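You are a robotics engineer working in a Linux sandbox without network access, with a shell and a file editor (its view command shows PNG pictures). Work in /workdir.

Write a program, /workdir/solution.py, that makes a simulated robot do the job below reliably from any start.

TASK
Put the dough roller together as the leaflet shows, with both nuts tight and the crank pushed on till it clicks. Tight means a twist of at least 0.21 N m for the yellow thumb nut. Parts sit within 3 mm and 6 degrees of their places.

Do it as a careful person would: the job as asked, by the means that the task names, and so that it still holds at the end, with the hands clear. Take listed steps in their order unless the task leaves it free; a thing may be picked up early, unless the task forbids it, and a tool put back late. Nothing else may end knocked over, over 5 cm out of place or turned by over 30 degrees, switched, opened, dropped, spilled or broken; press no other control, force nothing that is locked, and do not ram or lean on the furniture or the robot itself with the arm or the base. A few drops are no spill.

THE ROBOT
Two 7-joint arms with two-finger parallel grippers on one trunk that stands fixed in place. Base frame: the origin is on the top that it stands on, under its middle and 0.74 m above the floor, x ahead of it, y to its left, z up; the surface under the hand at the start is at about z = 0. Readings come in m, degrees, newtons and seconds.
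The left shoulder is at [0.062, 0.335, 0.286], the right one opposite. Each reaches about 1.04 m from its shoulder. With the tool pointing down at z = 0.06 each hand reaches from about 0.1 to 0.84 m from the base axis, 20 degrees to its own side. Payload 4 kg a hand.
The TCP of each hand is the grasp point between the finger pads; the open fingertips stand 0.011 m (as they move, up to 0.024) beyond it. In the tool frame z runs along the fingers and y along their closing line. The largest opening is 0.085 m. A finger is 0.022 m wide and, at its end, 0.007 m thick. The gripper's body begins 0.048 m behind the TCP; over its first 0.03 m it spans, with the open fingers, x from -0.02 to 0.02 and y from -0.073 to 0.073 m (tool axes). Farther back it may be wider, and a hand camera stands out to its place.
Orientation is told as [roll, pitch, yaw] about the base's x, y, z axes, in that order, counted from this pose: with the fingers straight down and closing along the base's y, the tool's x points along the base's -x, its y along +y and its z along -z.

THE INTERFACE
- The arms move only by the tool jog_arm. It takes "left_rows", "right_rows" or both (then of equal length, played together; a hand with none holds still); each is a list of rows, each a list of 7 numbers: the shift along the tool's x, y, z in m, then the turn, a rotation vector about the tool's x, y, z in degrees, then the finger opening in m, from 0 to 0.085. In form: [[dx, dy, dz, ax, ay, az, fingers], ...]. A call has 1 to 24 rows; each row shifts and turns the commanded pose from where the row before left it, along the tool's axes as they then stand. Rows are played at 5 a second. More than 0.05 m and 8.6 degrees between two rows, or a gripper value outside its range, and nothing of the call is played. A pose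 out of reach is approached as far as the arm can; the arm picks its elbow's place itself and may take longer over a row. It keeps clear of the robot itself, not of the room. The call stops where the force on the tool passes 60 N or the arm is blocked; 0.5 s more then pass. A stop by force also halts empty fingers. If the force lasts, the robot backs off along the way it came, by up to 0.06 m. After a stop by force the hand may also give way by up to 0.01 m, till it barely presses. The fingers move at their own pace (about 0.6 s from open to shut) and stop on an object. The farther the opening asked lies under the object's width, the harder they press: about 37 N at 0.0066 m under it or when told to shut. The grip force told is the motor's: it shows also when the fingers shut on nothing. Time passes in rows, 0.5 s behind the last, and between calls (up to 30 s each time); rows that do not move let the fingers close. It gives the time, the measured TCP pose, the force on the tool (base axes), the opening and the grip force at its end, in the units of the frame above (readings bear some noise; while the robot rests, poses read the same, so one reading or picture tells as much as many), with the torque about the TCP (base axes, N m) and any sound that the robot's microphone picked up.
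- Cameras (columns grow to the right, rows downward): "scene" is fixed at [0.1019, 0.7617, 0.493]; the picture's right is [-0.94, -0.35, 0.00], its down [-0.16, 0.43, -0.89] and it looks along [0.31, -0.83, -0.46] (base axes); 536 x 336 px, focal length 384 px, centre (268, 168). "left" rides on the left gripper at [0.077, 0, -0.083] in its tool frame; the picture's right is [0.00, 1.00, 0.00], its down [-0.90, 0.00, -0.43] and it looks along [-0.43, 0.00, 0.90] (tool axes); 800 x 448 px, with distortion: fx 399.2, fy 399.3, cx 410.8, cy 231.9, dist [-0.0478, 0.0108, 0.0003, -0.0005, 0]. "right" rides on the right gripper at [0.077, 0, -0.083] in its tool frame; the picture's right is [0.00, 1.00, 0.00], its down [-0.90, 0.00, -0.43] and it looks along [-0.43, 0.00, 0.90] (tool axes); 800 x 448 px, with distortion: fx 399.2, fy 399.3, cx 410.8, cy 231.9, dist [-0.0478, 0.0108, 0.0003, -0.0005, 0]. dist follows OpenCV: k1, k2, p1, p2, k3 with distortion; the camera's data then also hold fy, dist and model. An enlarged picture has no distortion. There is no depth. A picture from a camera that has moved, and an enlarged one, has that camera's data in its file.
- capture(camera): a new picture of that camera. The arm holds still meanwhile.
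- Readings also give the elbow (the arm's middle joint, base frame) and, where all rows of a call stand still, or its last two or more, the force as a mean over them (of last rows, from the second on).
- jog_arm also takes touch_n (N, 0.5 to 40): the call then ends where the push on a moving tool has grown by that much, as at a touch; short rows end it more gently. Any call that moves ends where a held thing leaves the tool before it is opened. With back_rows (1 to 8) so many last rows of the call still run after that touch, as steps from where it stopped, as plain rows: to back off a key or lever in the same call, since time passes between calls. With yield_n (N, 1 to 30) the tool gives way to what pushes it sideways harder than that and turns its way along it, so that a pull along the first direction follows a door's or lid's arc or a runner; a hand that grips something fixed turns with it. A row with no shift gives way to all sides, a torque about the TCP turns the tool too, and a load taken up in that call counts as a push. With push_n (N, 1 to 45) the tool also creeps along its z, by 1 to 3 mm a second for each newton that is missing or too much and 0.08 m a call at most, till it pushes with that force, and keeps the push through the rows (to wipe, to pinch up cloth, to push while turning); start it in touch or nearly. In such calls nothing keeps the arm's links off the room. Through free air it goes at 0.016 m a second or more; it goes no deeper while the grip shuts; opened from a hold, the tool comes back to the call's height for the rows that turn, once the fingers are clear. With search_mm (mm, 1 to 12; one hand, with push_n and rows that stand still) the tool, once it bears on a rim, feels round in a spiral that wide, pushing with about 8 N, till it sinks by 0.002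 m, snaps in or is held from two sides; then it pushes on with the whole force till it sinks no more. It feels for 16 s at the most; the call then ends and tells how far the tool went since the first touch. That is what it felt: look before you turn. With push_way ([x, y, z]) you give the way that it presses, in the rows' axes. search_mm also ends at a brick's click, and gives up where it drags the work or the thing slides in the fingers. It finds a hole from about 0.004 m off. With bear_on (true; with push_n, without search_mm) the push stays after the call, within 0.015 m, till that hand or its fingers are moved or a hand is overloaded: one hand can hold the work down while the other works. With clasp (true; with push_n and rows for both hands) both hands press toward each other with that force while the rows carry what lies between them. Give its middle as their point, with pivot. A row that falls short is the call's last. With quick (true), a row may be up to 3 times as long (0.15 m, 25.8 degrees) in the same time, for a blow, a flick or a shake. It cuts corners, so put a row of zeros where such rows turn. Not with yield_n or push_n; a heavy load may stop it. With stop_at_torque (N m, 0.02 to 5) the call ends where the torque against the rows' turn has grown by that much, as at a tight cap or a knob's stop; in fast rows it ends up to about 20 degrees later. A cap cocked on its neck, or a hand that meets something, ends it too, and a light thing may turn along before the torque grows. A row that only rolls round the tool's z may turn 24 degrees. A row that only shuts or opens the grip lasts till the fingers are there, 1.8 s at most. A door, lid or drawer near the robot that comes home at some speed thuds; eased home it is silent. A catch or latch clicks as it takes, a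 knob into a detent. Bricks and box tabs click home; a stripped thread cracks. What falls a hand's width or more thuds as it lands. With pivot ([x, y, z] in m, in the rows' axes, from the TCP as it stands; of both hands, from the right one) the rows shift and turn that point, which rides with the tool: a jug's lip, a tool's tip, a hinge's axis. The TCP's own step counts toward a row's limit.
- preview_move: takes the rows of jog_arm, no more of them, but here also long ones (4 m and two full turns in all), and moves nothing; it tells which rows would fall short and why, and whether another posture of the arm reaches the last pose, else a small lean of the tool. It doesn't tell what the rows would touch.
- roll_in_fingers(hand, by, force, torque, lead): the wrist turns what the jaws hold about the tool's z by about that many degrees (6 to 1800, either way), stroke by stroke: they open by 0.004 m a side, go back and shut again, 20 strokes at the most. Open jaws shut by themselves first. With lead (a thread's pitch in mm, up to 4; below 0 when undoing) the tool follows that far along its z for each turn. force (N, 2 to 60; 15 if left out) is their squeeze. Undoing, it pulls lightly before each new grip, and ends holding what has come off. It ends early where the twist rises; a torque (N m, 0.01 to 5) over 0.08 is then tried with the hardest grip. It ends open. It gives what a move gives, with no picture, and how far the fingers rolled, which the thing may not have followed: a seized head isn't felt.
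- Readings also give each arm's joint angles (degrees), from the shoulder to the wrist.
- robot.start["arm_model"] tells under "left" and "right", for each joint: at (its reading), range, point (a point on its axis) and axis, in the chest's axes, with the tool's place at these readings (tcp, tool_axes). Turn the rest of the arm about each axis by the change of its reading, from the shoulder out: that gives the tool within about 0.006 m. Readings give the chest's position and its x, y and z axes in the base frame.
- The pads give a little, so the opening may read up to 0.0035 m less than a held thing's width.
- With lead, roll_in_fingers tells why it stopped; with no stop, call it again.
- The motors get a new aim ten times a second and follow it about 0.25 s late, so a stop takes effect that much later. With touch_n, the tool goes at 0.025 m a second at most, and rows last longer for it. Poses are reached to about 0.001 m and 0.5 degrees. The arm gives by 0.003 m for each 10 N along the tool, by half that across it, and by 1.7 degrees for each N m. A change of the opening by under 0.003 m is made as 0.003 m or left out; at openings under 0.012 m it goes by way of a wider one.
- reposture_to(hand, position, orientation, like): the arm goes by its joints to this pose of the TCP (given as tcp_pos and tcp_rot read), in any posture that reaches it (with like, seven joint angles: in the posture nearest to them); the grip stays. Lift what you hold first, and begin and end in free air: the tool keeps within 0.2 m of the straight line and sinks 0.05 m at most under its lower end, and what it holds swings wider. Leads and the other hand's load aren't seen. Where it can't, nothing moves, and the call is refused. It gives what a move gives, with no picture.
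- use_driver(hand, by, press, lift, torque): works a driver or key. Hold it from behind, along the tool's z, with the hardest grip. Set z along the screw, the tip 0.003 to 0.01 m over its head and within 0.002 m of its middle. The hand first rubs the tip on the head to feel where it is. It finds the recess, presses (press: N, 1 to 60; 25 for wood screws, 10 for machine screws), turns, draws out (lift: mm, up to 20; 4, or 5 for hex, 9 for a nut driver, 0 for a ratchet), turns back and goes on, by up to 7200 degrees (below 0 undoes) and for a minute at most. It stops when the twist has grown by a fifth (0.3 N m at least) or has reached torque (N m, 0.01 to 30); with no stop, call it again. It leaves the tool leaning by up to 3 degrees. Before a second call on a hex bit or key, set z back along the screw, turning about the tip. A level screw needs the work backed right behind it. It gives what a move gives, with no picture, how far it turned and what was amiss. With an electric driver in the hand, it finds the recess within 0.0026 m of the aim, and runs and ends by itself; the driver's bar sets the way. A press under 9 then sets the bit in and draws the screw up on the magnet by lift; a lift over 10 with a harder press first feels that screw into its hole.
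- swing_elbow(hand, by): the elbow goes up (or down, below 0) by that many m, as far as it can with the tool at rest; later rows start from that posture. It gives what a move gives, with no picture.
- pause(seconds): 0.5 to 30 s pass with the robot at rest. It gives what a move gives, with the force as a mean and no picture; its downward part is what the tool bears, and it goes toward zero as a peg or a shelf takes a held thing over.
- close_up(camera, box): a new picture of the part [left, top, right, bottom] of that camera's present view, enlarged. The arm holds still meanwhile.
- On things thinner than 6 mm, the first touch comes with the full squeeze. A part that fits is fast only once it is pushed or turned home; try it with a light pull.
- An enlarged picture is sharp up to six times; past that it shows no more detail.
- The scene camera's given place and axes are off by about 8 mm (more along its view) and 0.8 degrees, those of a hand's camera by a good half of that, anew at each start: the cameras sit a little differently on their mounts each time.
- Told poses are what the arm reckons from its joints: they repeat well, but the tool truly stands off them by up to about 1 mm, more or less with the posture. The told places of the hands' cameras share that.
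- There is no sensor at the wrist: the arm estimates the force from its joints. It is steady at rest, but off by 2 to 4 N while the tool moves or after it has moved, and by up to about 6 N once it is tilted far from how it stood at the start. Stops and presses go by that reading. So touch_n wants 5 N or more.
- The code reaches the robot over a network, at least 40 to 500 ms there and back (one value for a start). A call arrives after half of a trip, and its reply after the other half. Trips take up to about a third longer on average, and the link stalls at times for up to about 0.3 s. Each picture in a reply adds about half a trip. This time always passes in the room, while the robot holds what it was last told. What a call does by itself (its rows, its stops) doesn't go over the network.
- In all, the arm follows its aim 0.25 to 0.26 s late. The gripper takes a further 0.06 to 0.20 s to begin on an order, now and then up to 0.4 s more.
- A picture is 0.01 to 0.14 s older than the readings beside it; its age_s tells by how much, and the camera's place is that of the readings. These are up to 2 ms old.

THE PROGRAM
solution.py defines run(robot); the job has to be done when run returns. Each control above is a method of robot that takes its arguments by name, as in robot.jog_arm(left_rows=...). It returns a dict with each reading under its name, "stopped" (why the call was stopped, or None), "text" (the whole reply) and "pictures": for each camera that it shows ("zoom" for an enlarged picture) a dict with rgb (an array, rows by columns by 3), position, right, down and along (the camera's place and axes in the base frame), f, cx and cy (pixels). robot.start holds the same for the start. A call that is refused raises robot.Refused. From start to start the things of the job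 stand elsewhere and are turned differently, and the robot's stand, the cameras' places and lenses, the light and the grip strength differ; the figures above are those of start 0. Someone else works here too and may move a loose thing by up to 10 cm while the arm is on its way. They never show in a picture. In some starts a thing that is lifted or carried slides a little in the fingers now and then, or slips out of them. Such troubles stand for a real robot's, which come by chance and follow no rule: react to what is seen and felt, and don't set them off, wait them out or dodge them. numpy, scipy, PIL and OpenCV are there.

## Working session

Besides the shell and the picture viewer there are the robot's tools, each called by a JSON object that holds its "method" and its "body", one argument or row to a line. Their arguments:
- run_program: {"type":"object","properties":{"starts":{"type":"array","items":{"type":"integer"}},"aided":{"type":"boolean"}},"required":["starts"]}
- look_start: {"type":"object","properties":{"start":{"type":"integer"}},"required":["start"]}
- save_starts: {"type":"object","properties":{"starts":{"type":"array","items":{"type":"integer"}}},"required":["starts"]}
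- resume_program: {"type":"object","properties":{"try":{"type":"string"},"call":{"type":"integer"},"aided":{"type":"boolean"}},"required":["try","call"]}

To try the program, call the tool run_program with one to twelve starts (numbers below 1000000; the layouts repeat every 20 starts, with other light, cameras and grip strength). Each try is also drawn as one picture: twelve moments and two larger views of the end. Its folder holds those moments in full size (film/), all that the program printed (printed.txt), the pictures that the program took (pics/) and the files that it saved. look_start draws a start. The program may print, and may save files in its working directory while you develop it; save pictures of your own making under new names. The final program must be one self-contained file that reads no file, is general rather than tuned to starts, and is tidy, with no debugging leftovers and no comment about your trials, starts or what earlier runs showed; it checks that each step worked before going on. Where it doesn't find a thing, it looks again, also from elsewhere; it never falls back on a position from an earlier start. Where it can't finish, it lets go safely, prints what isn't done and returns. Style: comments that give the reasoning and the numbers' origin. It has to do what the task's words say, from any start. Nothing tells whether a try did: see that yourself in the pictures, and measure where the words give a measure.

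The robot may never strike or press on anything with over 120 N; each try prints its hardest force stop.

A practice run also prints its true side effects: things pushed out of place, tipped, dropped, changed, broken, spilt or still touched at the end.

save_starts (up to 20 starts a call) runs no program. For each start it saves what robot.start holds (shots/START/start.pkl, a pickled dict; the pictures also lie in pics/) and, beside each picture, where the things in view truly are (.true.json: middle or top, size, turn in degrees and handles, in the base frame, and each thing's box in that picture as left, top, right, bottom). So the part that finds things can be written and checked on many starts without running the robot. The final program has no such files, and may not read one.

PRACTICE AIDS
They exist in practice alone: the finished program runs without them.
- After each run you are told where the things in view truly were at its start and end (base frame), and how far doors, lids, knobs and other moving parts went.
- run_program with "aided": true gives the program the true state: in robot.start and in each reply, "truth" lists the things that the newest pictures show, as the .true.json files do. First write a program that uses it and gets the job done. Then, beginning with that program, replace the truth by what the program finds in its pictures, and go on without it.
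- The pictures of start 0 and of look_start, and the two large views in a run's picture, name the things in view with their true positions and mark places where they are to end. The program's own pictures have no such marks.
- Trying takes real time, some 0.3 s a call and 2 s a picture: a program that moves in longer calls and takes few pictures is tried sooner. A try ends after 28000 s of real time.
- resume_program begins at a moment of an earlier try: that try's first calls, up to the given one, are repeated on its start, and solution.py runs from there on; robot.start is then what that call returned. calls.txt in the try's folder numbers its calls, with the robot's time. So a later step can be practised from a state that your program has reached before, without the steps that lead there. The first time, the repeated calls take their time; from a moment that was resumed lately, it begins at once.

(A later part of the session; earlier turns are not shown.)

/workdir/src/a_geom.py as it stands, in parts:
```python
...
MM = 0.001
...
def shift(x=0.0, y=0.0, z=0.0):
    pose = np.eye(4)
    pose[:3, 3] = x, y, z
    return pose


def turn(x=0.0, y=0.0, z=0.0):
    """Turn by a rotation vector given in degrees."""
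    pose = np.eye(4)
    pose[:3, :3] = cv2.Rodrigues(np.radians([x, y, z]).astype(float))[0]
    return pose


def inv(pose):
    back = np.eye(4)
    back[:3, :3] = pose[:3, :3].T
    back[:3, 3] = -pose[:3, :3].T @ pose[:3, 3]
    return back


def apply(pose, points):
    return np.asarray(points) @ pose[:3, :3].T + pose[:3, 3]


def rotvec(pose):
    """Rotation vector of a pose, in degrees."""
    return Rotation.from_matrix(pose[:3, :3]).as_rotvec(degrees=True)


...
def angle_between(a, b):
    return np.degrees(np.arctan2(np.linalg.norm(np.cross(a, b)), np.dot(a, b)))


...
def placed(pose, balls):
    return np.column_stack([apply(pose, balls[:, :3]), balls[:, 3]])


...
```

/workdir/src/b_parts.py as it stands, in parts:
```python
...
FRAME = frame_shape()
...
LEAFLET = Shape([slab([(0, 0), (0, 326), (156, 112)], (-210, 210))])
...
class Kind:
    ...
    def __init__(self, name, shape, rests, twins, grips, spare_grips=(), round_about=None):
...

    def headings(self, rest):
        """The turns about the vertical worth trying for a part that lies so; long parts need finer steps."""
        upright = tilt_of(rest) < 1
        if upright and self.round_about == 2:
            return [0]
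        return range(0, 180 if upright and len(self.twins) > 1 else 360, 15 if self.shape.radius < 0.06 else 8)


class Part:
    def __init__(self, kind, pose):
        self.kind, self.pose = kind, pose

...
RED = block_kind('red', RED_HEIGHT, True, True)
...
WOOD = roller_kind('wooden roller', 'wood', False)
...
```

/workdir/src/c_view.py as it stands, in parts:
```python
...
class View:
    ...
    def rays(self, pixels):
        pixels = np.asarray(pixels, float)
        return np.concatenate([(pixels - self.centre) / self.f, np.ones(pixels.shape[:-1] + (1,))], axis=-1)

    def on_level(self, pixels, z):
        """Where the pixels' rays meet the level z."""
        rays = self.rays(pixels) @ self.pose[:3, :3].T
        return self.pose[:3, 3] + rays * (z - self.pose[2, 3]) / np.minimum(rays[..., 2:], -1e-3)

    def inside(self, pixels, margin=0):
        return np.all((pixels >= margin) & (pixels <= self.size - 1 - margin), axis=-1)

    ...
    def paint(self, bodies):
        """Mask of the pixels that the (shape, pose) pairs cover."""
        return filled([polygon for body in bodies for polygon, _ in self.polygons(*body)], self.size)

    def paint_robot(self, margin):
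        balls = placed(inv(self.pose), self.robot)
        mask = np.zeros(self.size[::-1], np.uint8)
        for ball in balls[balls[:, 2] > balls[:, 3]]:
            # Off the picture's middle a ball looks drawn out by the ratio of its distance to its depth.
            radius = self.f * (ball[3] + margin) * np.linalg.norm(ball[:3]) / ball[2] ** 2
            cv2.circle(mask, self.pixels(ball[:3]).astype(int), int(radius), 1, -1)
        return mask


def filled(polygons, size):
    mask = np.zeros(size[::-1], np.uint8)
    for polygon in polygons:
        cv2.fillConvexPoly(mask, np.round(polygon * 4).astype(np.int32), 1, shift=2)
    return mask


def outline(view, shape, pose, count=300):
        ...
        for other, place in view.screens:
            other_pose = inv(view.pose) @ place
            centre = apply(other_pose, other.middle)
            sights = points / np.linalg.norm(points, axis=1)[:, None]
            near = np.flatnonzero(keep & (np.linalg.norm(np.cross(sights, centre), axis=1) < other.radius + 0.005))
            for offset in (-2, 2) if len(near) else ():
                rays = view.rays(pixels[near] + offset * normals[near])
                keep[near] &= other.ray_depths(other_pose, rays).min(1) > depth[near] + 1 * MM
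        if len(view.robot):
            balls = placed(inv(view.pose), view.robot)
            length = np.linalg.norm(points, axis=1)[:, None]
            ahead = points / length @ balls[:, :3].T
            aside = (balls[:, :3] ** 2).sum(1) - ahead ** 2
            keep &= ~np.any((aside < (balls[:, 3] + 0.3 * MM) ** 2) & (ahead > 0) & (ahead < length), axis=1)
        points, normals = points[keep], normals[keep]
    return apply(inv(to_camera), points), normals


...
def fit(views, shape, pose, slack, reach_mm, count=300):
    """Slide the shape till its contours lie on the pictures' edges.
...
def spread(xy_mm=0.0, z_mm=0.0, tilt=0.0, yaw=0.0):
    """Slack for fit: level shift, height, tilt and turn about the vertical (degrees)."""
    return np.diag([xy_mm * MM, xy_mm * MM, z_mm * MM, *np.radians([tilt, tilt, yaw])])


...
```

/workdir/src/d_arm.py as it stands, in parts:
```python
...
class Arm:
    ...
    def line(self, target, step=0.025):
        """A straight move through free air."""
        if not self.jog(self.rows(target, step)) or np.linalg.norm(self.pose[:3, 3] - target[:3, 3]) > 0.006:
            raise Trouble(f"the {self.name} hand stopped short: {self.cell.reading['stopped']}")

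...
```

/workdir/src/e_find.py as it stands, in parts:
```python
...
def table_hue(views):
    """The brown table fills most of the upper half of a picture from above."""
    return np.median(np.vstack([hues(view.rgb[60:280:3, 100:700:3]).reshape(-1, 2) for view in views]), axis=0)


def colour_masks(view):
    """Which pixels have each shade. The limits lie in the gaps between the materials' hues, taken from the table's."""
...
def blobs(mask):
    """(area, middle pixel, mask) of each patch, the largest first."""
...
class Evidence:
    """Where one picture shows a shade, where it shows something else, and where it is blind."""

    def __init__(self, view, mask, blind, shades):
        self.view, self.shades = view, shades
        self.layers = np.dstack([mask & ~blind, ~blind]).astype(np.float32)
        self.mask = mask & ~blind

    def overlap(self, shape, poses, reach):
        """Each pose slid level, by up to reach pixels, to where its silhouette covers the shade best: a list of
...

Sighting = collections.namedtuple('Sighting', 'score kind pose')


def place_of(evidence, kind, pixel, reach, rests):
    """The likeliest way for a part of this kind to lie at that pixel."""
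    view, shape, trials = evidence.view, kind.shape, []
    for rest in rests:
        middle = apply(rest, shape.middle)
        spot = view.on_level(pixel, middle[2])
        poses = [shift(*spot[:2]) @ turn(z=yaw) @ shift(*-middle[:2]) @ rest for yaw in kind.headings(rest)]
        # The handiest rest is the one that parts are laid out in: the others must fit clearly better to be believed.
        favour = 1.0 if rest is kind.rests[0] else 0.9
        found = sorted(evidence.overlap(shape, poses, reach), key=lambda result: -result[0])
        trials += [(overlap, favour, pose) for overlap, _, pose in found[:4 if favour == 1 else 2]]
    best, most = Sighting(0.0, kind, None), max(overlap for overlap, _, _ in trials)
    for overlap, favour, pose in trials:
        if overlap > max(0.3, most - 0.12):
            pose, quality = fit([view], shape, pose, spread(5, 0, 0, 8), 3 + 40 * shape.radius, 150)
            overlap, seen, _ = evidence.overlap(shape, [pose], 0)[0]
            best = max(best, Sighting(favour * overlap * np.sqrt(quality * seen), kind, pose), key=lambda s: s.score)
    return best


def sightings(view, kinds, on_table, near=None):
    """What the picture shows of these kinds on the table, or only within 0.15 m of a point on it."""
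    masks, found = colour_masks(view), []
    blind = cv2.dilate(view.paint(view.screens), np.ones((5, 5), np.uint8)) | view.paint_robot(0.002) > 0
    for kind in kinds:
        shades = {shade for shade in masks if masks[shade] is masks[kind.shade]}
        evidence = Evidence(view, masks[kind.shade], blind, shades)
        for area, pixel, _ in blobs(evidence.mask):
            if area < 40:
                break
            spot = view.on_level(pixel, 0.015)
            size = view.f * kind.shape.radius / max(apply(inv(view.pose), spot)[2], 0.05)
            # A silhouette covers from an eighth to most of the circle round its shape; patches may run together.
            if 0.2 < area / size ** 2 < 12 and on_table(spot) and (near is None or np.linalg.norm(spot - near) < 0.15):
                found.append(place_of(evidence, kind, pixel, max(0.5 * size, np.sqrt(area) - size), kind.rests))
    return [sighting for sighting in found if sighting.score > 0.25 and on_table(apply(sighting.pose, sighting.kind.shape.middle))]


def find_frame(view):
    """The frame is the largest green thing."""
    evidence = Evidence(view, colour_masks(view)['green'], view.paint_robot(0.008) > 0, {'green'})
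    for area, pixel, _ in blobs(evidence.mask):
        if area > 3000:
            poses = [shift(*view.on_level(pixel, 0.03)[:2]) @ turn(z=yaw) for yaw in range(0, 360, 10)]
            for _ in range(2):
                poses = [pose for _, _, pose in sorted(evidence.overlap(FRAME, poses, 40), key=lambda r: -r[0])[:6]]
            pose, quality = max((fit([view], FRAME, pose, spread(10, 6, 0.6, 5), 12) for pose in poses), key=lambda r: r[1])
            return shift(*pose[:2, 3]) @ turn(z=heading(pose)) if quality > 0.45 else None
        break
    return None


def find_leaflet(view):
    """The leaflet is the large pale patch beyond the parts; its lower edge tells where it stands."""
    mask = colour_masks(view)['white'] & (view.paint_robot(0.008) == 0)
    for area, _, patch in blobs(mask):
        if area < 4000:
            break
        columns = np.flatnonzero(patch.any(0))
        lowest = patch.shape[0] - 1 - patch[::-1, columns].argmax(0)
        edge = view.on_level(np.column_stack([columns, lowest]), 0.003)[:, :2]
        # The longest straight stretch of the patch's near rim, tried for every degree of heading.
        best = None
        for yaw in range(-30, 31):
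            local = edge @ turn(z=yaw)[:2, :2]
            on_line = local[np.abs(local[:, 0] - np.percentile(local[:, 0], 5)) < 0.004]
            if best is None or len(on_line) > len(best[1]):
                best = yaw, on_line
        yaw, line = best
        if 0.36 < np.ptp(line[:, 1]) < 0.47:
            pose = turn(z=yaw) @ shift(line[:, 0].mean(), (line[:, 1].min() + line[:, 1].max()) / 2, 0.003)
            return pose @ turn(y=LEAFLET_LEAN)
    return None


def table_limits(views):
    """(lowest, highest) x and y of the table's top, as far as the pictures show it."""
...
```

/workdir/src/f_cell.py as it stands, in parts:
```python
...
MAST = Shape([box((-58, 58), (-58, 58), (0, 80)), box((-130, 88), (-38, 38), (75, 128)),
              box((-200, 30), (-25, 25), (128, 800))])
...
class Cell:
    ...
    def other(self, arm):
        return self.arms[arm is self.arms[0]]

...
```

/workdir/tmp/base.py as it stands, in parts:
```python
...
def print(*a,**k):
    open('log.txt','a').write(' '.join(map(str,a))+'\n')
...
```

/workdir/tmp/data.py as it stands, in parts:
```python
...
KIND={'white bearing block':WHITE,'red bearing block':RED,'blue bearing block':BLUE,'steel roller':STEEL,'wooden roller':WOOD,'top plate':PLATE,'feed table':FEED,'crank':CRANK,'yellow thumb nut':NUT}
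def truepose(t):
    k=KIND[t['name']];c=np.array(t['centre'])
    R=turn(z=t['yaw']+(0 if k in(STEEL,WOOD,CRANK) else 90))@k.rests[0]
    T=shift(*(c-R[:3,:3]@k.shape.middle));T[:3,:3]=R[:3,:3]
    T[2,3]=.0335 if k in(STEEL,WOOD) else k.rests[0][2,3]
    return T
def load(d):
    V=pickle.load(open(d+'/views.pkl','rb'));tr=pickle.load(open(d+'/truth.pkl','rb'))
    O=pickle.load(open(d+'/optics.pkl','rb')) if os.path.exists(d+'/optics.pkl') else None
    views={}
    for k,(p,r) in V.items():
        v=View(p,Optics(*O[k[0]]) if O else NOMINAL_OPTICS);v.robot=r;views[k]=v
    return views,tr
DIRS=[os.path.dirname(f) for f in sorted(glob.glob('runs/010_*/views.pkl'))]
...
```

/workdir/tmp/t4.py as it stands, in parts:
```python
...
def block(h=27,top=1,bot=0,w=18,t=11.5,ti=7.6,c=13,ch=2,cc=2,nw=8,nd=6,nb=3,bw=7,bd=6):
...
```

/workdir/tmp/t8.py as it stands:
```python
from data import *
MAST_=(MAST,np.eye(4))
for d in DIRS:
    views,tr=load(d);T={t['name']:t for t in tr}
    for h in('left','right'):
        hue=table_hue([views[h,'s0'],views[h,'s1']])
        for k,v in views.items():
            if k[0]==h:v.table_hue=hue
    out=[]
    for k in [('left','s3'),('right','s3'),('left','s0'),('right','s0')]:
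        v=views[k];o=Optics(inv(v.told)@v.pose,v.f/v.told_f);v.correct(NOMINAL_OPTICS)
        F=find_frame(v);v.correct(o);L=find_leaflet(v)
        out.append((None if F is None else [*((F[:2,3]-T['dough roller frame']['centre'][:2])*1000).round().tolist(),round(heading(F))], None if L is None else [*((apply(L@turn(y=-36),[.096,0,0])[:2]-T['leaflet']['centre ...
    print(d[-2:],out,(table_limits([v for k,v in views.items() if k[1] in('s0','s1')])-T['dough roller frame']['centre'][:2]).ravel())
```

View /workdir/tmp/a.png

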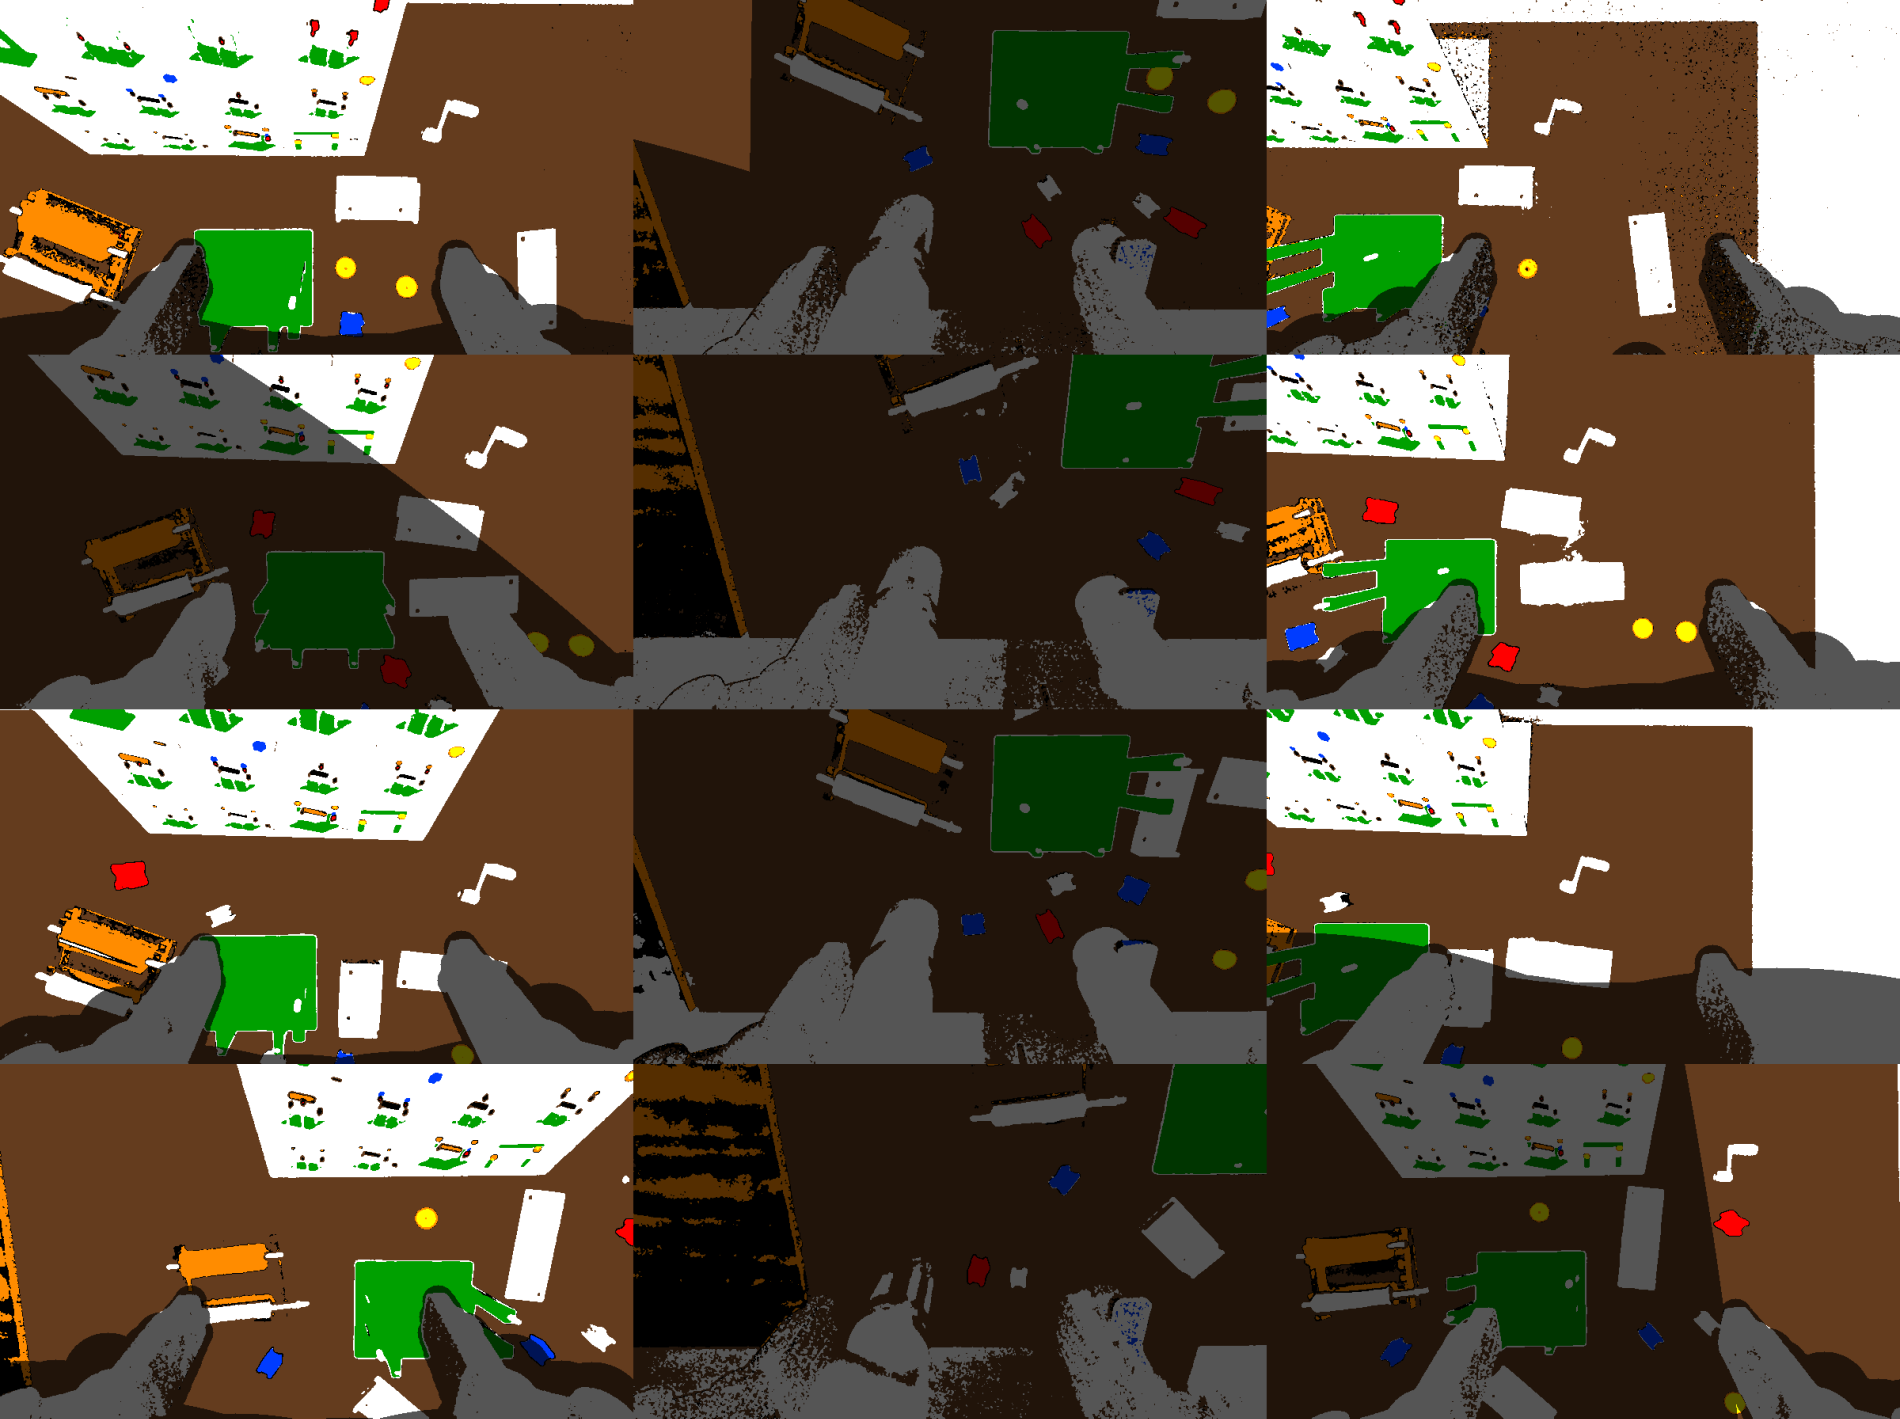

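```bash
cd /workdir && python3 - <<'E'
s=open('/workdir/src/c_view.py').read()
old=s[s.index("    def paint_robot(self, margin):"):s.index("def filled(")]
new='''    def behind_robot(self, in_camera, margin):
        """Which of these points (in the camera's axes) the robot hides, grown by a margin."""
        balls = placed(inv(self.pose), self.robot).astype(np.float32)
        balls = balls[balls[:, 2] > 0]
        length = np.linalg.norm(in_camera, axis=1)[:, None]
        ahead = (in_camera / length).astype(np.float32) @ balls[:, :3].T
        grazing = np.sqrt(np.maximum((balls[:, :3] ** 2).sum(1) - (balls[:, 3] + margin) ** 2, 1e-6))
        return np.any((ahead > grazing) & (ahead < length), axis=1)

    def paint_robot(self, margin):
        pixels = np.stack(np.meshgrid(*(np.arange(1.5, side, 4) for side in self.size)), -1)
        mask = self.behind_robot(self.rays(pixels).reshape(-1, 3) * 2, margin).reshape(pixels.shape[:2])
        return cv2.resize(mask.astype(np.uint8), self.size, interpolation=cv2.INTER_LINEAR)


'''
s=s.replace(old,new)
old=s[s.index("        if len(view.robot):"):s.index("        points, normals = points[keep], normals[keep]\n    return apply(inv(to_camera)")]
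s=s.replace(old,"        keep &= ~view.behind_robot(points, 0.3 * MM)\n")
open('/workdir/src/c_view.py','w').write(s)
E
time python3 tmp/t8.py
```

```text
23 [([1.0, 2.0, 0], [1.0, 3.0, 0]), ([-1.0, -6.0, 0], [1.0, 1.0, 0]), ([-0.0, 0.0, 0], [1.0, -1.0, 0]), ([-0.0, -4.0, 0], None)] [-0.465 -0.64   0.42   0.64 ]
25 [([3.0, -8.0, 0], [0.0, 1.0, 0]), ([2.0, -3.0, 0], [-1.0, -1.0, 0]), ([4.0, -9.0, 0], [-0.0, -1.0, 0]), ([2.0, 0.0, 0], [-1.0, -4.0, 0])] [-0.515 -0.645  0.4    0.64 ]
27 [([5.0, -2.0, 0], [-0.0, 2.0, 0]), ([0.0, 9.0, 0], [-0.0, 3.0, 0]), ([8.0, -3.0, 0], [0.0, -1.0, 0]), ([-2.0, 13.0, 0], None)] [-0.465 -0.64   0.42   0.64 ]
31 [([4.0, -4.0, 0], [0.0, -2.0, 0]), ([0.0, -7.0, 0], [1.0, -0.0, 0]), ([5.0, -6.0, 0], [0.0, 9.0, 0]), ([-1.0, -3.0, 0], [2.0, 2.0, 0])] [-0.465 -0.64   0.42   0.645]
34 [([-4.0, 4.0, 0], [-1.0, -2.0, 0]), ([2.0, -2.0, 0], [1.0, -2.0, 0]), ([-7.0, 2.0, 0], [-2.0, 12.0, 0]), ([0.0, 3.0, 0], [1.0, 18.0, 0])] [-0.515 -0.645  0.405  0.64 ]
36 [([4.0, -1.0, 1], [-0.0, 3.0, 0]), ([2.0, 7.0, 0], [-1.0, 2.0, 0]), ([8.0, -2.0, 1], [-0.0, 1.0, 0]), ([4.0, 9.0, 0], [-1.0, -15.0, 0])] [-0.515 -0.64   0.4    0.645]
37 [([-4.0, 8.0, 0], [0.0, 2.0, -1]), ([3.0, -9.0, 0], [1.0, -1.0, 0]), ([-2.0, 7.0, 0], [0.0, -2.0, 0]), ([1.0, -7.0, 0], None)] [-0.465 -0.645  0.42   0.64 ]
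39 [([-2.0, 0.0, 0], [1.0, 2.0, -1]), ([-8.0, 0.0, 0], [1.0, 0.0, 0]), ([-1.0, -1.0, 0], [2.0, -2.0, 0]), ([-7.0, 2.0, 0], [1.0, 0.0, 0])] [-0.515 -0.645  0.415  0.645]
41 [([3.0, 1.0, 0], [-0.0, -2.0, 0]), ([-4.0, -7.0, 0], [0.0, -2.0, 1]), ([6.0, 0.0, 0], [1.0, 23.0, 0]), ([-4.0, -6.0, 0], [1.0, 1.0, 1])] [-0.515 -0.64   0.405  0.645]
real	0m9.065s
user	0m15.004s
sys	0m0.471s
```

```bash
cd /workdir && cat > tmp/t8.py <<'E'
from data import *
KINDS=list(KIND.values())
def err(k,T,Tt):
    d=np.linalg.norm(apply(T,k.shape.middle)-apply(Tt,k.shape.middle))*1000
    if k.round_about is not None:
        a=angle_between(T[:3,k.round_about],Tt[:3,k.round_about]); a=min(a,180-a) if k is WOOD else a
    else: a=min(np.linalg.norm(rotvec(inv(T@tw)@Tt)) for tw in k.twins+([turn(x=180),turn(y=180)] if k is RED else []))
    return d,a
if __name__=='__main__':
  R=collections.defaultdict(list);Fa=collections.defaultdict(list)
  for d in DIRS:
    views,tr=load(d);T={t['name']:t for t in tr};t0=time.time()
    for h in('left','right'):
        hue=table_hue([views[h,'s0'],views[h,'s1']])
        for k,v in views.items():
            if k[0]==h:v.table_hue=hue
    F=shift(*T['dough roller frame']['centre'][:2]);L=find_leaflet(views['left','s3'])
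    lim=table_limits([v for k,v in views.items() if k[1] in('s0','s1')]);lim[0,0]=-.07
    on=lambda p:np.all(p[:2]>lim[0]+.02)&np.all(p[:2]<lim[1]-.02)
    parts=[(KIND[t['name']],truepose(t)) for t in tr if t['name'] in KIND];best=[(0,0,0)]*len(parts)
    for key,v in views.items():
        if key[1] not in('s0','s1') and key!=('left','s3'):continue
        v.screens=[(FRAME,F),(LEAFLET,L),(MAST,np.eye(4))]
        for s in sightings(v,KINDS,on):
            e=[(*err(k,s.pose,P),i) for i,(k,P) in enumerate(parts) if k is s.kind];e=min(e)
            if e[0]<7 and e[1]<10: best[e[2]]=max(best[e[2]],(s.score,*e[:2]))
            else: Fa[s.kind.name].append((round(float(s.score),2),d[-2:],key[0][0]+key[1],round(e[0]),round(e[1]),apply(s.pose,s.kind.shape.middle)[:2].round(2).tolist()))
    for (k,P),b in zip(parts,best):
        R[k.name].append(b)
        if b[0]<.45:print('weak',d[-2:],k.name,P[:2,3],np.round(b,2))
    print(d[-2:],round(time.time()-t0,1),end='; ')
  for k,x in R.items():x=np.array(x);print(k,'score',np.sort(x[:,0])[[0,1,len(x)//2]],'err',x[:,1:].max(0),'\n    false',sorted(Fa[k])[::-1][:4])
E
time python3 tmp/t8.py
```

```text
weak 23 steel roller [0.276 0.41 ] [0.44 1.88 0.6 ]
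23 12.4; weak 25 wooden roller [0.414 0.294] [0 0 0]
25 13.9; weak 27 steel roller [0.262 0.36 ] [0 0 0]
27 13.7; weak 31 steel roller [0.324 0.211] [0.39 5.14 1.44]
31 12.1; weak 34 steel roller [0.267 0.237] [0.42 1.88 0.25]
34 11.7; weak 36 steel roller [0.369 0.39 ] [0.45 1.77 0.22]
36 12.1; weak 37 steel roller [0.28  0.364] [0.43 2.13 0.49]
37 12.7; weak 39 steel roller [0.383 0.375] [0 0 0]
39 13.0; weak 41 steel roller [0.321 0.142] [0.42 1.1  0.31]
weak 41 wooden roller [0.401 0.15 ] [0 0 0]
41 11.5; white block score [0.513 0.579 0.741] err [1.902 1.153] 
    false [(0.69, '25', 'ls1', 204, 16, [0.34, -0.14]), (0.55, '37', 'ls3', 1, 180, [0.36, -0.07]), (0.54, '25', 'ls1', 168, 91, [0.3, -0.15]), (0.53, '39', 'rs1', 419, 115, [0.38, -0.19])]
red block score [0.612 0.795 0.858] err [2.714 1.819] 
    false [(0.36, '34', 'ls0', 9, 52, [0.36, -0.21])]
blue block score [0.793 0.793 0.862] err [2.909 1.447] 
    false []
steel roller score [0.    0.    0.424] err [5.145 1.442] 
    false [(0.55, '37', 'ls0', 503, 86, [0.18, -0.15]), (0.51, '34', 'ls1', 421, 171, [0.04, -0.13]), (0.49, '39', 'ls0', 550, 79, [0.23, -0.17]), (0.47, '34', 'rs1', 430, 171, [0.04, -0.14])]
wooden roller score [0.    0.    0.639] err [5.96  1.043] 
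    false [(0.64, '39', 'ls0', 14, 0, [0.46, 0.35]), (0.63, '37', 'ls1', 14, 0, [0.35, 0.33]), (0.62, '25', 'ls0', 14, 0, [0.41, 0.3]), (0.61, '41', 'ls3', 14, 0, [0.4, 0.15])]
top plate score [0.827 0.869 0.893] err [2.392 0.699] 
    false [(0.42, '41', 'rs0', 357, 55, [0.12, -0.13]), (0.42, '25', 'ls3', 8, 0, [0.32, -0.22]), (0.4, '31', 'ls0', 157, 1, [0.43, -0.25]), (0.38, '31', 'rs0', 172, 5, [0.43, -0.22])]
feed table score [0.804 0.816 0.852] err [2.191 0.425] 
    false [(0.64, '31', 'ls0', 20, 180, [0.43, -0.22]), (0.54, '36', 'ls3', 300, 179, [0.44, -0.1]), (0.53, '39', 'rs1', 167, 84, [0.25, -0.2]), (0.53, '36', 'rs0', 257, 1, [0.39, -0.11])]
crank score [0.517 0.547 0.593] err [2.5   1.332] 
    false [(0.42, '39', 'rs1', 195, 128, [0.4, -0.2]), (0.37, '27', 'ls0', 245, 74, [0.28, -0.05]), (0.32, '39', 'ls1', 583, 119, [0.39, 0.33]), (0.32, '34', 'rs0', 680, 19, [0.26, 0.25])]
thumb nut score [0.685 0.69  0.825] err [2.43 0.  ] 
    false [(0.31, '23', 'ls0', 8, 90, [0.29, -0.04]), (0.29, '37', 'ls0', 2, 180, [0.24, -0.3])]
real	1m54.293s
user	2m1.187s
sys	0m0.704s
```

```bash
cd /workdir && python3 - <<'E'
s=open('/workdir/src/e_find.py').read()
old=s[s.index("Sighting = collections.namedtuple"):s.index("def find_frame(view):")]
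new='''Sighting = collections.namedtuple('Sighting', 'score kind pose')


def judged(evidences, kind, pose, reach_mm):
    """The pose fitted to all pictures that show its place, with a score (0..1) for colour and outline together."""
    shape = kind.shape
    evidences = [each for each in evidences if each.shows(shape, pose)]
    if not evidences:
        return Sighting(0.0, kind, pose)
    pose, quality = fit([each.view for each in evidences], shape, pose, spread(5, 0, 0, 8), reach_mm, 150)
    overlaps, seen = np.array([each.overlap(shape, [pose], 0)[0][:2] for each in evidences]).T
    # Parts are laid out in their first rest: any other must fit clearly better to be believed.
    favour = 1.0 if kind.rank(pose) == 0 else 0.88
    return Sighting(favour * np.average(overlaps, weights=seen ** 2 + 1e-6) * np.sqrt(quality * seen.max()), kind, pose)


def guesses(evidence, kind, pixel, reach):
    """The likelier ways for a part of this kind to lie at that pixel."""
    trials = []
    for rest in kind.rests:
        middle = apply(rest, kind.shape.middle)
        spot = evidence.view.on_level(pixel, middle[2])
        poses = [shift(*spot[:2]) @ turn(z=yaw) @ shift(*-middle[:2]) @ rest for yaw in kind.headings(rest)]
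        found = sorted(evidence.overlap(kind.shape, poses, reach), key=lambda result: -result[0])
        trials += found[:4 if rest is kind.rests[0] else 2]
    least = max(0.3, max(overlap for overlap, _, _ in trials) - 0.15)
    found = [judged([evidence], kind, pose, 3 + 40 * kind.shape.radius) for overlap, _, pose in trials if overlap > least]
    least = max([0.2] + [0.7 * sighting.score for sighting in found])
    return [sighting for sighting in found if sighting.score > least]


def sightings(views, kinds, wanted):
    """What the pictures show of these kinds at the places that wanted(point) allows, the surest first."""
    masks = [colour_masks(view) for view in views]
    blinds = [cv2.dilate(view.paint(view.screens), np.ones((5, 5), np.uint8)) | view.paint_robot(0.002) > 0
              for view in views]
    found = []
    for kind in kinds:
        evidences = [Evidence(view, mask, blind, kind.shade) for view, mask, blind in zip(views, masks, blinds)]
        single = []
        for evidence in evidences:
            for area, pixel, _ in itertools.takewhile(lambda blob: blob[0] > 40, blobs(evidence.mask)):
                view = evidence.view
                spot = view.on_level(pixel, 0.015)
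                size = view.f * kind.shape.radius / max(apply(inv(view.pose), spot)[2], 0.05)
                # A silhouette covers from an eighth to most of the circle round its shape; patches may run together.
                if 0.2 < area / size ** 2 < 12 and wanted(spot):
                    single += guesses(evidence, kind, pixel, max(0.5 * size, np.sqrt(area) - size))
        # A second picture settles what one leaves open, such as a roller's height or a corner taken for a block.
        tried = []
        for sighting in sorted(single, key=lambda sighting: -sighting.score):
            if not any(kind.same(sighting.pose, pose, 0.005, 10) for pose in tried):
                tried.append(sighting.pose)
                found.append(judged(evidences, kind, sighting.pose, 3))
    found = [each for each in found if each.score > 0.25 and wanted(apply(each.pose, each.kind.shape.middle))]
    return sorted(found, key=lambda sighting: -sighting.score)


'''
s=s.replace(old,new)
s=s.replace('''    def __init__(self, view, mask, blind, shades):
        self.view, self.shades = view, shades
        self.layers = np.dstack([mask & ~blind, ~blind]).astype(np.float32)
        self.mask = mask & ~blind
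''','''    def __init__(self, view, masks, blind, shade):
        self.view, self.mask = view, masks[shade] & ~blind
        self.shades = {other for other in masks if masks[other] is masks[shade]}
        self.layers = np.dstack([self.mask, ~blind]).astype(np.float32)

    def shows(self, shape, pose):
        """Whether a third of the shape or more would be in sight there."""
        middle = apply(inv(self.view.pose) @ pose, shape.middle)
        return (middle[2] > shape.radius and self.view.inside(self.view.pixels(middle), -40)
                and self.overlap(shape, [pose], 0)[0][1] > 0.33)
''')
s=s.replace("Evidence(view, colour_masks(view)['green'], view.paint_robot(0.008) > 0, {'green'})","Evidence(view, colour_masks(view), view.paint_robot(0.008) > 0, 'green')")
s=s.replace("if 0.36 < np.ptp(line[:, 1]) < 0.47:","if abs(np.ptp(line[:, 1]) - 2 * LEAFLET.half[1]) < 0.02:")
open('/workdir/src/e_find.py','w').write(s)
s=open('/workdir/src/b_parts.py').read()
s=s.replace('''    def headings(self, rest):''','''    def offset(self, pose, other):
        """How far (m) and by how much (degrees) two poses differ, leaving out turns that change nothing."""
        distance = np.linalg.norm(apply(pose, self.shape.middle) - apply(other, self.shape.middle))
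        if self.round_about is None:
            return distance, min(np.linalg.norm(rotvec(inv(pose @ twin) @ other)) for twin in self.twins)
        axis = self.round_about
        return distance, min(angle_between((pose @ twin)[:3, axis], other[:3, axis]) for twin in self.twins)

    def same(self, pose, other, metres, degrees):
        distance, angle = self.offset(pose, other)
        return distance < metres and angle < degrees

    def rank(self, pose):
        """Which of its rests the pose is nearest to."""
        return int(np.argmin([min(np.linalg.norm(((pose @ twin)[2] - rest[2]) * [1, 1, 1, 10]) for twin in self.twins)
                              for rest in self.rests]))

    def headings(self, rest):''')
open('/workdir/src/b_parts.py','w').write(s)
s=open('/workdir/tmp/t8.py').read()
s=s.replace('''    for key,v in views.items():
        if key[1] not in('s0','s1') and key!=('left','s3'):continue
        v.screens=[(FRAME,F),(LEAFLET,L),(MAST,np.eye(4))]
        for s in sightings(v,KINDS,on):
''','''    VV=[v for key,v in views.items() if key[1] in('s0','s1') or key==('left','s3')]
    for v in VV:v.screens=[(FRAME,F),(LEAFLET,L),(MAST,np.eye(4))]
    if 1:
        for s in sightings(VV,KINDS,on):
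''').replace("key[0][0]+key[1],","").replace("else: Fa[","elif not any(k is not s.kind and k.shape.distance(P,apply(s.pose,s.kind.shape.middle)[None])[0]<.015 for k,P in parts): Fa[")
open('/workdir/tmp/t8.py','w').write(s)
E
time python3 tmp/t8.py
```

```text
weak 23 steel roller [0.276 0.41 ] [0.4  1.67 0.52]
23 17.3; weak 25 steel roller [0.337 0.269] [0.41 2.56 0.99]
25 21.7; weak 27 steel roller [0.262 0.36 ] [0.42 3.19 0.53]
27 20.9; weak 31 steel roller [0.324 0.211] [0.3  5.62 1.82]
31 17.6; weak 34 steel roller [0.267 0.237] [0.36 1.43 0.41]
34 15.8; weak 36 steel roller [0.369 0.39 ] [0.42 1.9  0.32]
36 17.9; weak 37 steel roller [0.28  0.364] [0.43 2.05 0.67]
37 20.9; weak 39 steel roller [0.383 0.375] [0.3  2.58 2.33]
39 19.9; weak 41 steel roller [0.321 0.142] [0.34 0.63 0.33]
41 18.3; white block score [0.473 0.476 0.582] err [1.971 0.874] 
    false [(0.65, '39', 1, 180, [0.48, 0.21]), (0.65, '36', 1, 180, [0.48, 0.07]), (0.58, '41', 1, 180, [0.27, -0.44]), (0.57, '31', 1, 180, [0.45, -0.0])]
red block score [0.592 0.609 0.813] err [2.342 2.181] 
    false [(0.61, '27', 6, 90, [0.06, 0.1]), (0.61, '27', 6, 90, [0.06, 0.1]), (0.58, '23', 6, 90, [0.06, -0.12]), (0.58, '23', 6, 90, [0.06, -0.12])]
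blue block score [0.642 0.648 0.777] err [2.705 1.277] 
    false [(0.69, '25', 1, 180, [0.23, 0.24]), (0.68, '41', 1, 180, [0.25, -0.34]), (0.66, '37', 2, 180, [0.02, 0.16]), (0.66, '37', 1, 180, [0.11, 0.02])]
steel roller score [0.296 0.298 0.399] err [5.616 2.329] 
    false [(0.48, '34', 430, 171, [0.04, -0.14]), (0.46, '34', 467, 9, [0.06, -0.19]), (0.46, '34', 427, 171, [0.04, -0.14]), (0.44, '34', 443, 9, [0.05, -0.16])]
wooden roller score [0.5   0.522 0.607] err [6.016 1.295] 
    false [(0.58, '37', 10, 0, [0.36, 0.34]), (0.55, '23', 13, 0, [0.36, 0.39]), (0.49, '25', 8, 1, [0.41, 0.3]), (0.46, '36', 16, 0, [0.45, 0.4])]
top plate score [0.722 0.772 0.805] err [2.219 0.522] 
    false [(0.64, '27', 8, 1, [0.28, -0.2]), (0.6, '25', 9, 0, [0.32, -0.22]), (0.54, '25', 16, 0, [0.32, -0.2]), (0.49, '41', 15, 0, [0.4, -0.33])]
feed table score [0.641 0.68  0.75 ] err [1.304 0.793] 
    false [(0.75, '36', 0, 180, [0.25, -0.32]), (0.72, '39', 1, 180, [0.41, -0.15]), (0.66, '23', 1, 180, [0.4, -0.08]), (0.65, '25', 1, 180, [0.44, -0.16])]
crank score [0.465 0.467 0.497] err [1.791 1.703] 
    false [(0.25, '27', 18, 179, [0.43, -0.23])]
thumb nut score [0.611 0.666 0.726] err [2.468 0.   ] 
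    false [(0.66, '31', 9, 90, [0.11, -0.54]), (0.63, '31', 4, 180, [0.1, -0.55]), (0.62, '31', 6, 90, [0.1, -0.54]), (0.62, '25', 2, 180, [0.24, -0.34])]
real	2m51.483s
user	2m57.441s
sys	0m1.620s
```

```bash
cd /workdir; ls; wc -l src/*
```

```text
pics
runs
shots
solution.py
src
start0
tmp
  174 src/a_geom.py
  221 src/b_parts.py
  273 src/c_view.py
  185 src/d_arm.py
  195 src/e_find.py
  113 src/f_cell.py
 1161 total
```

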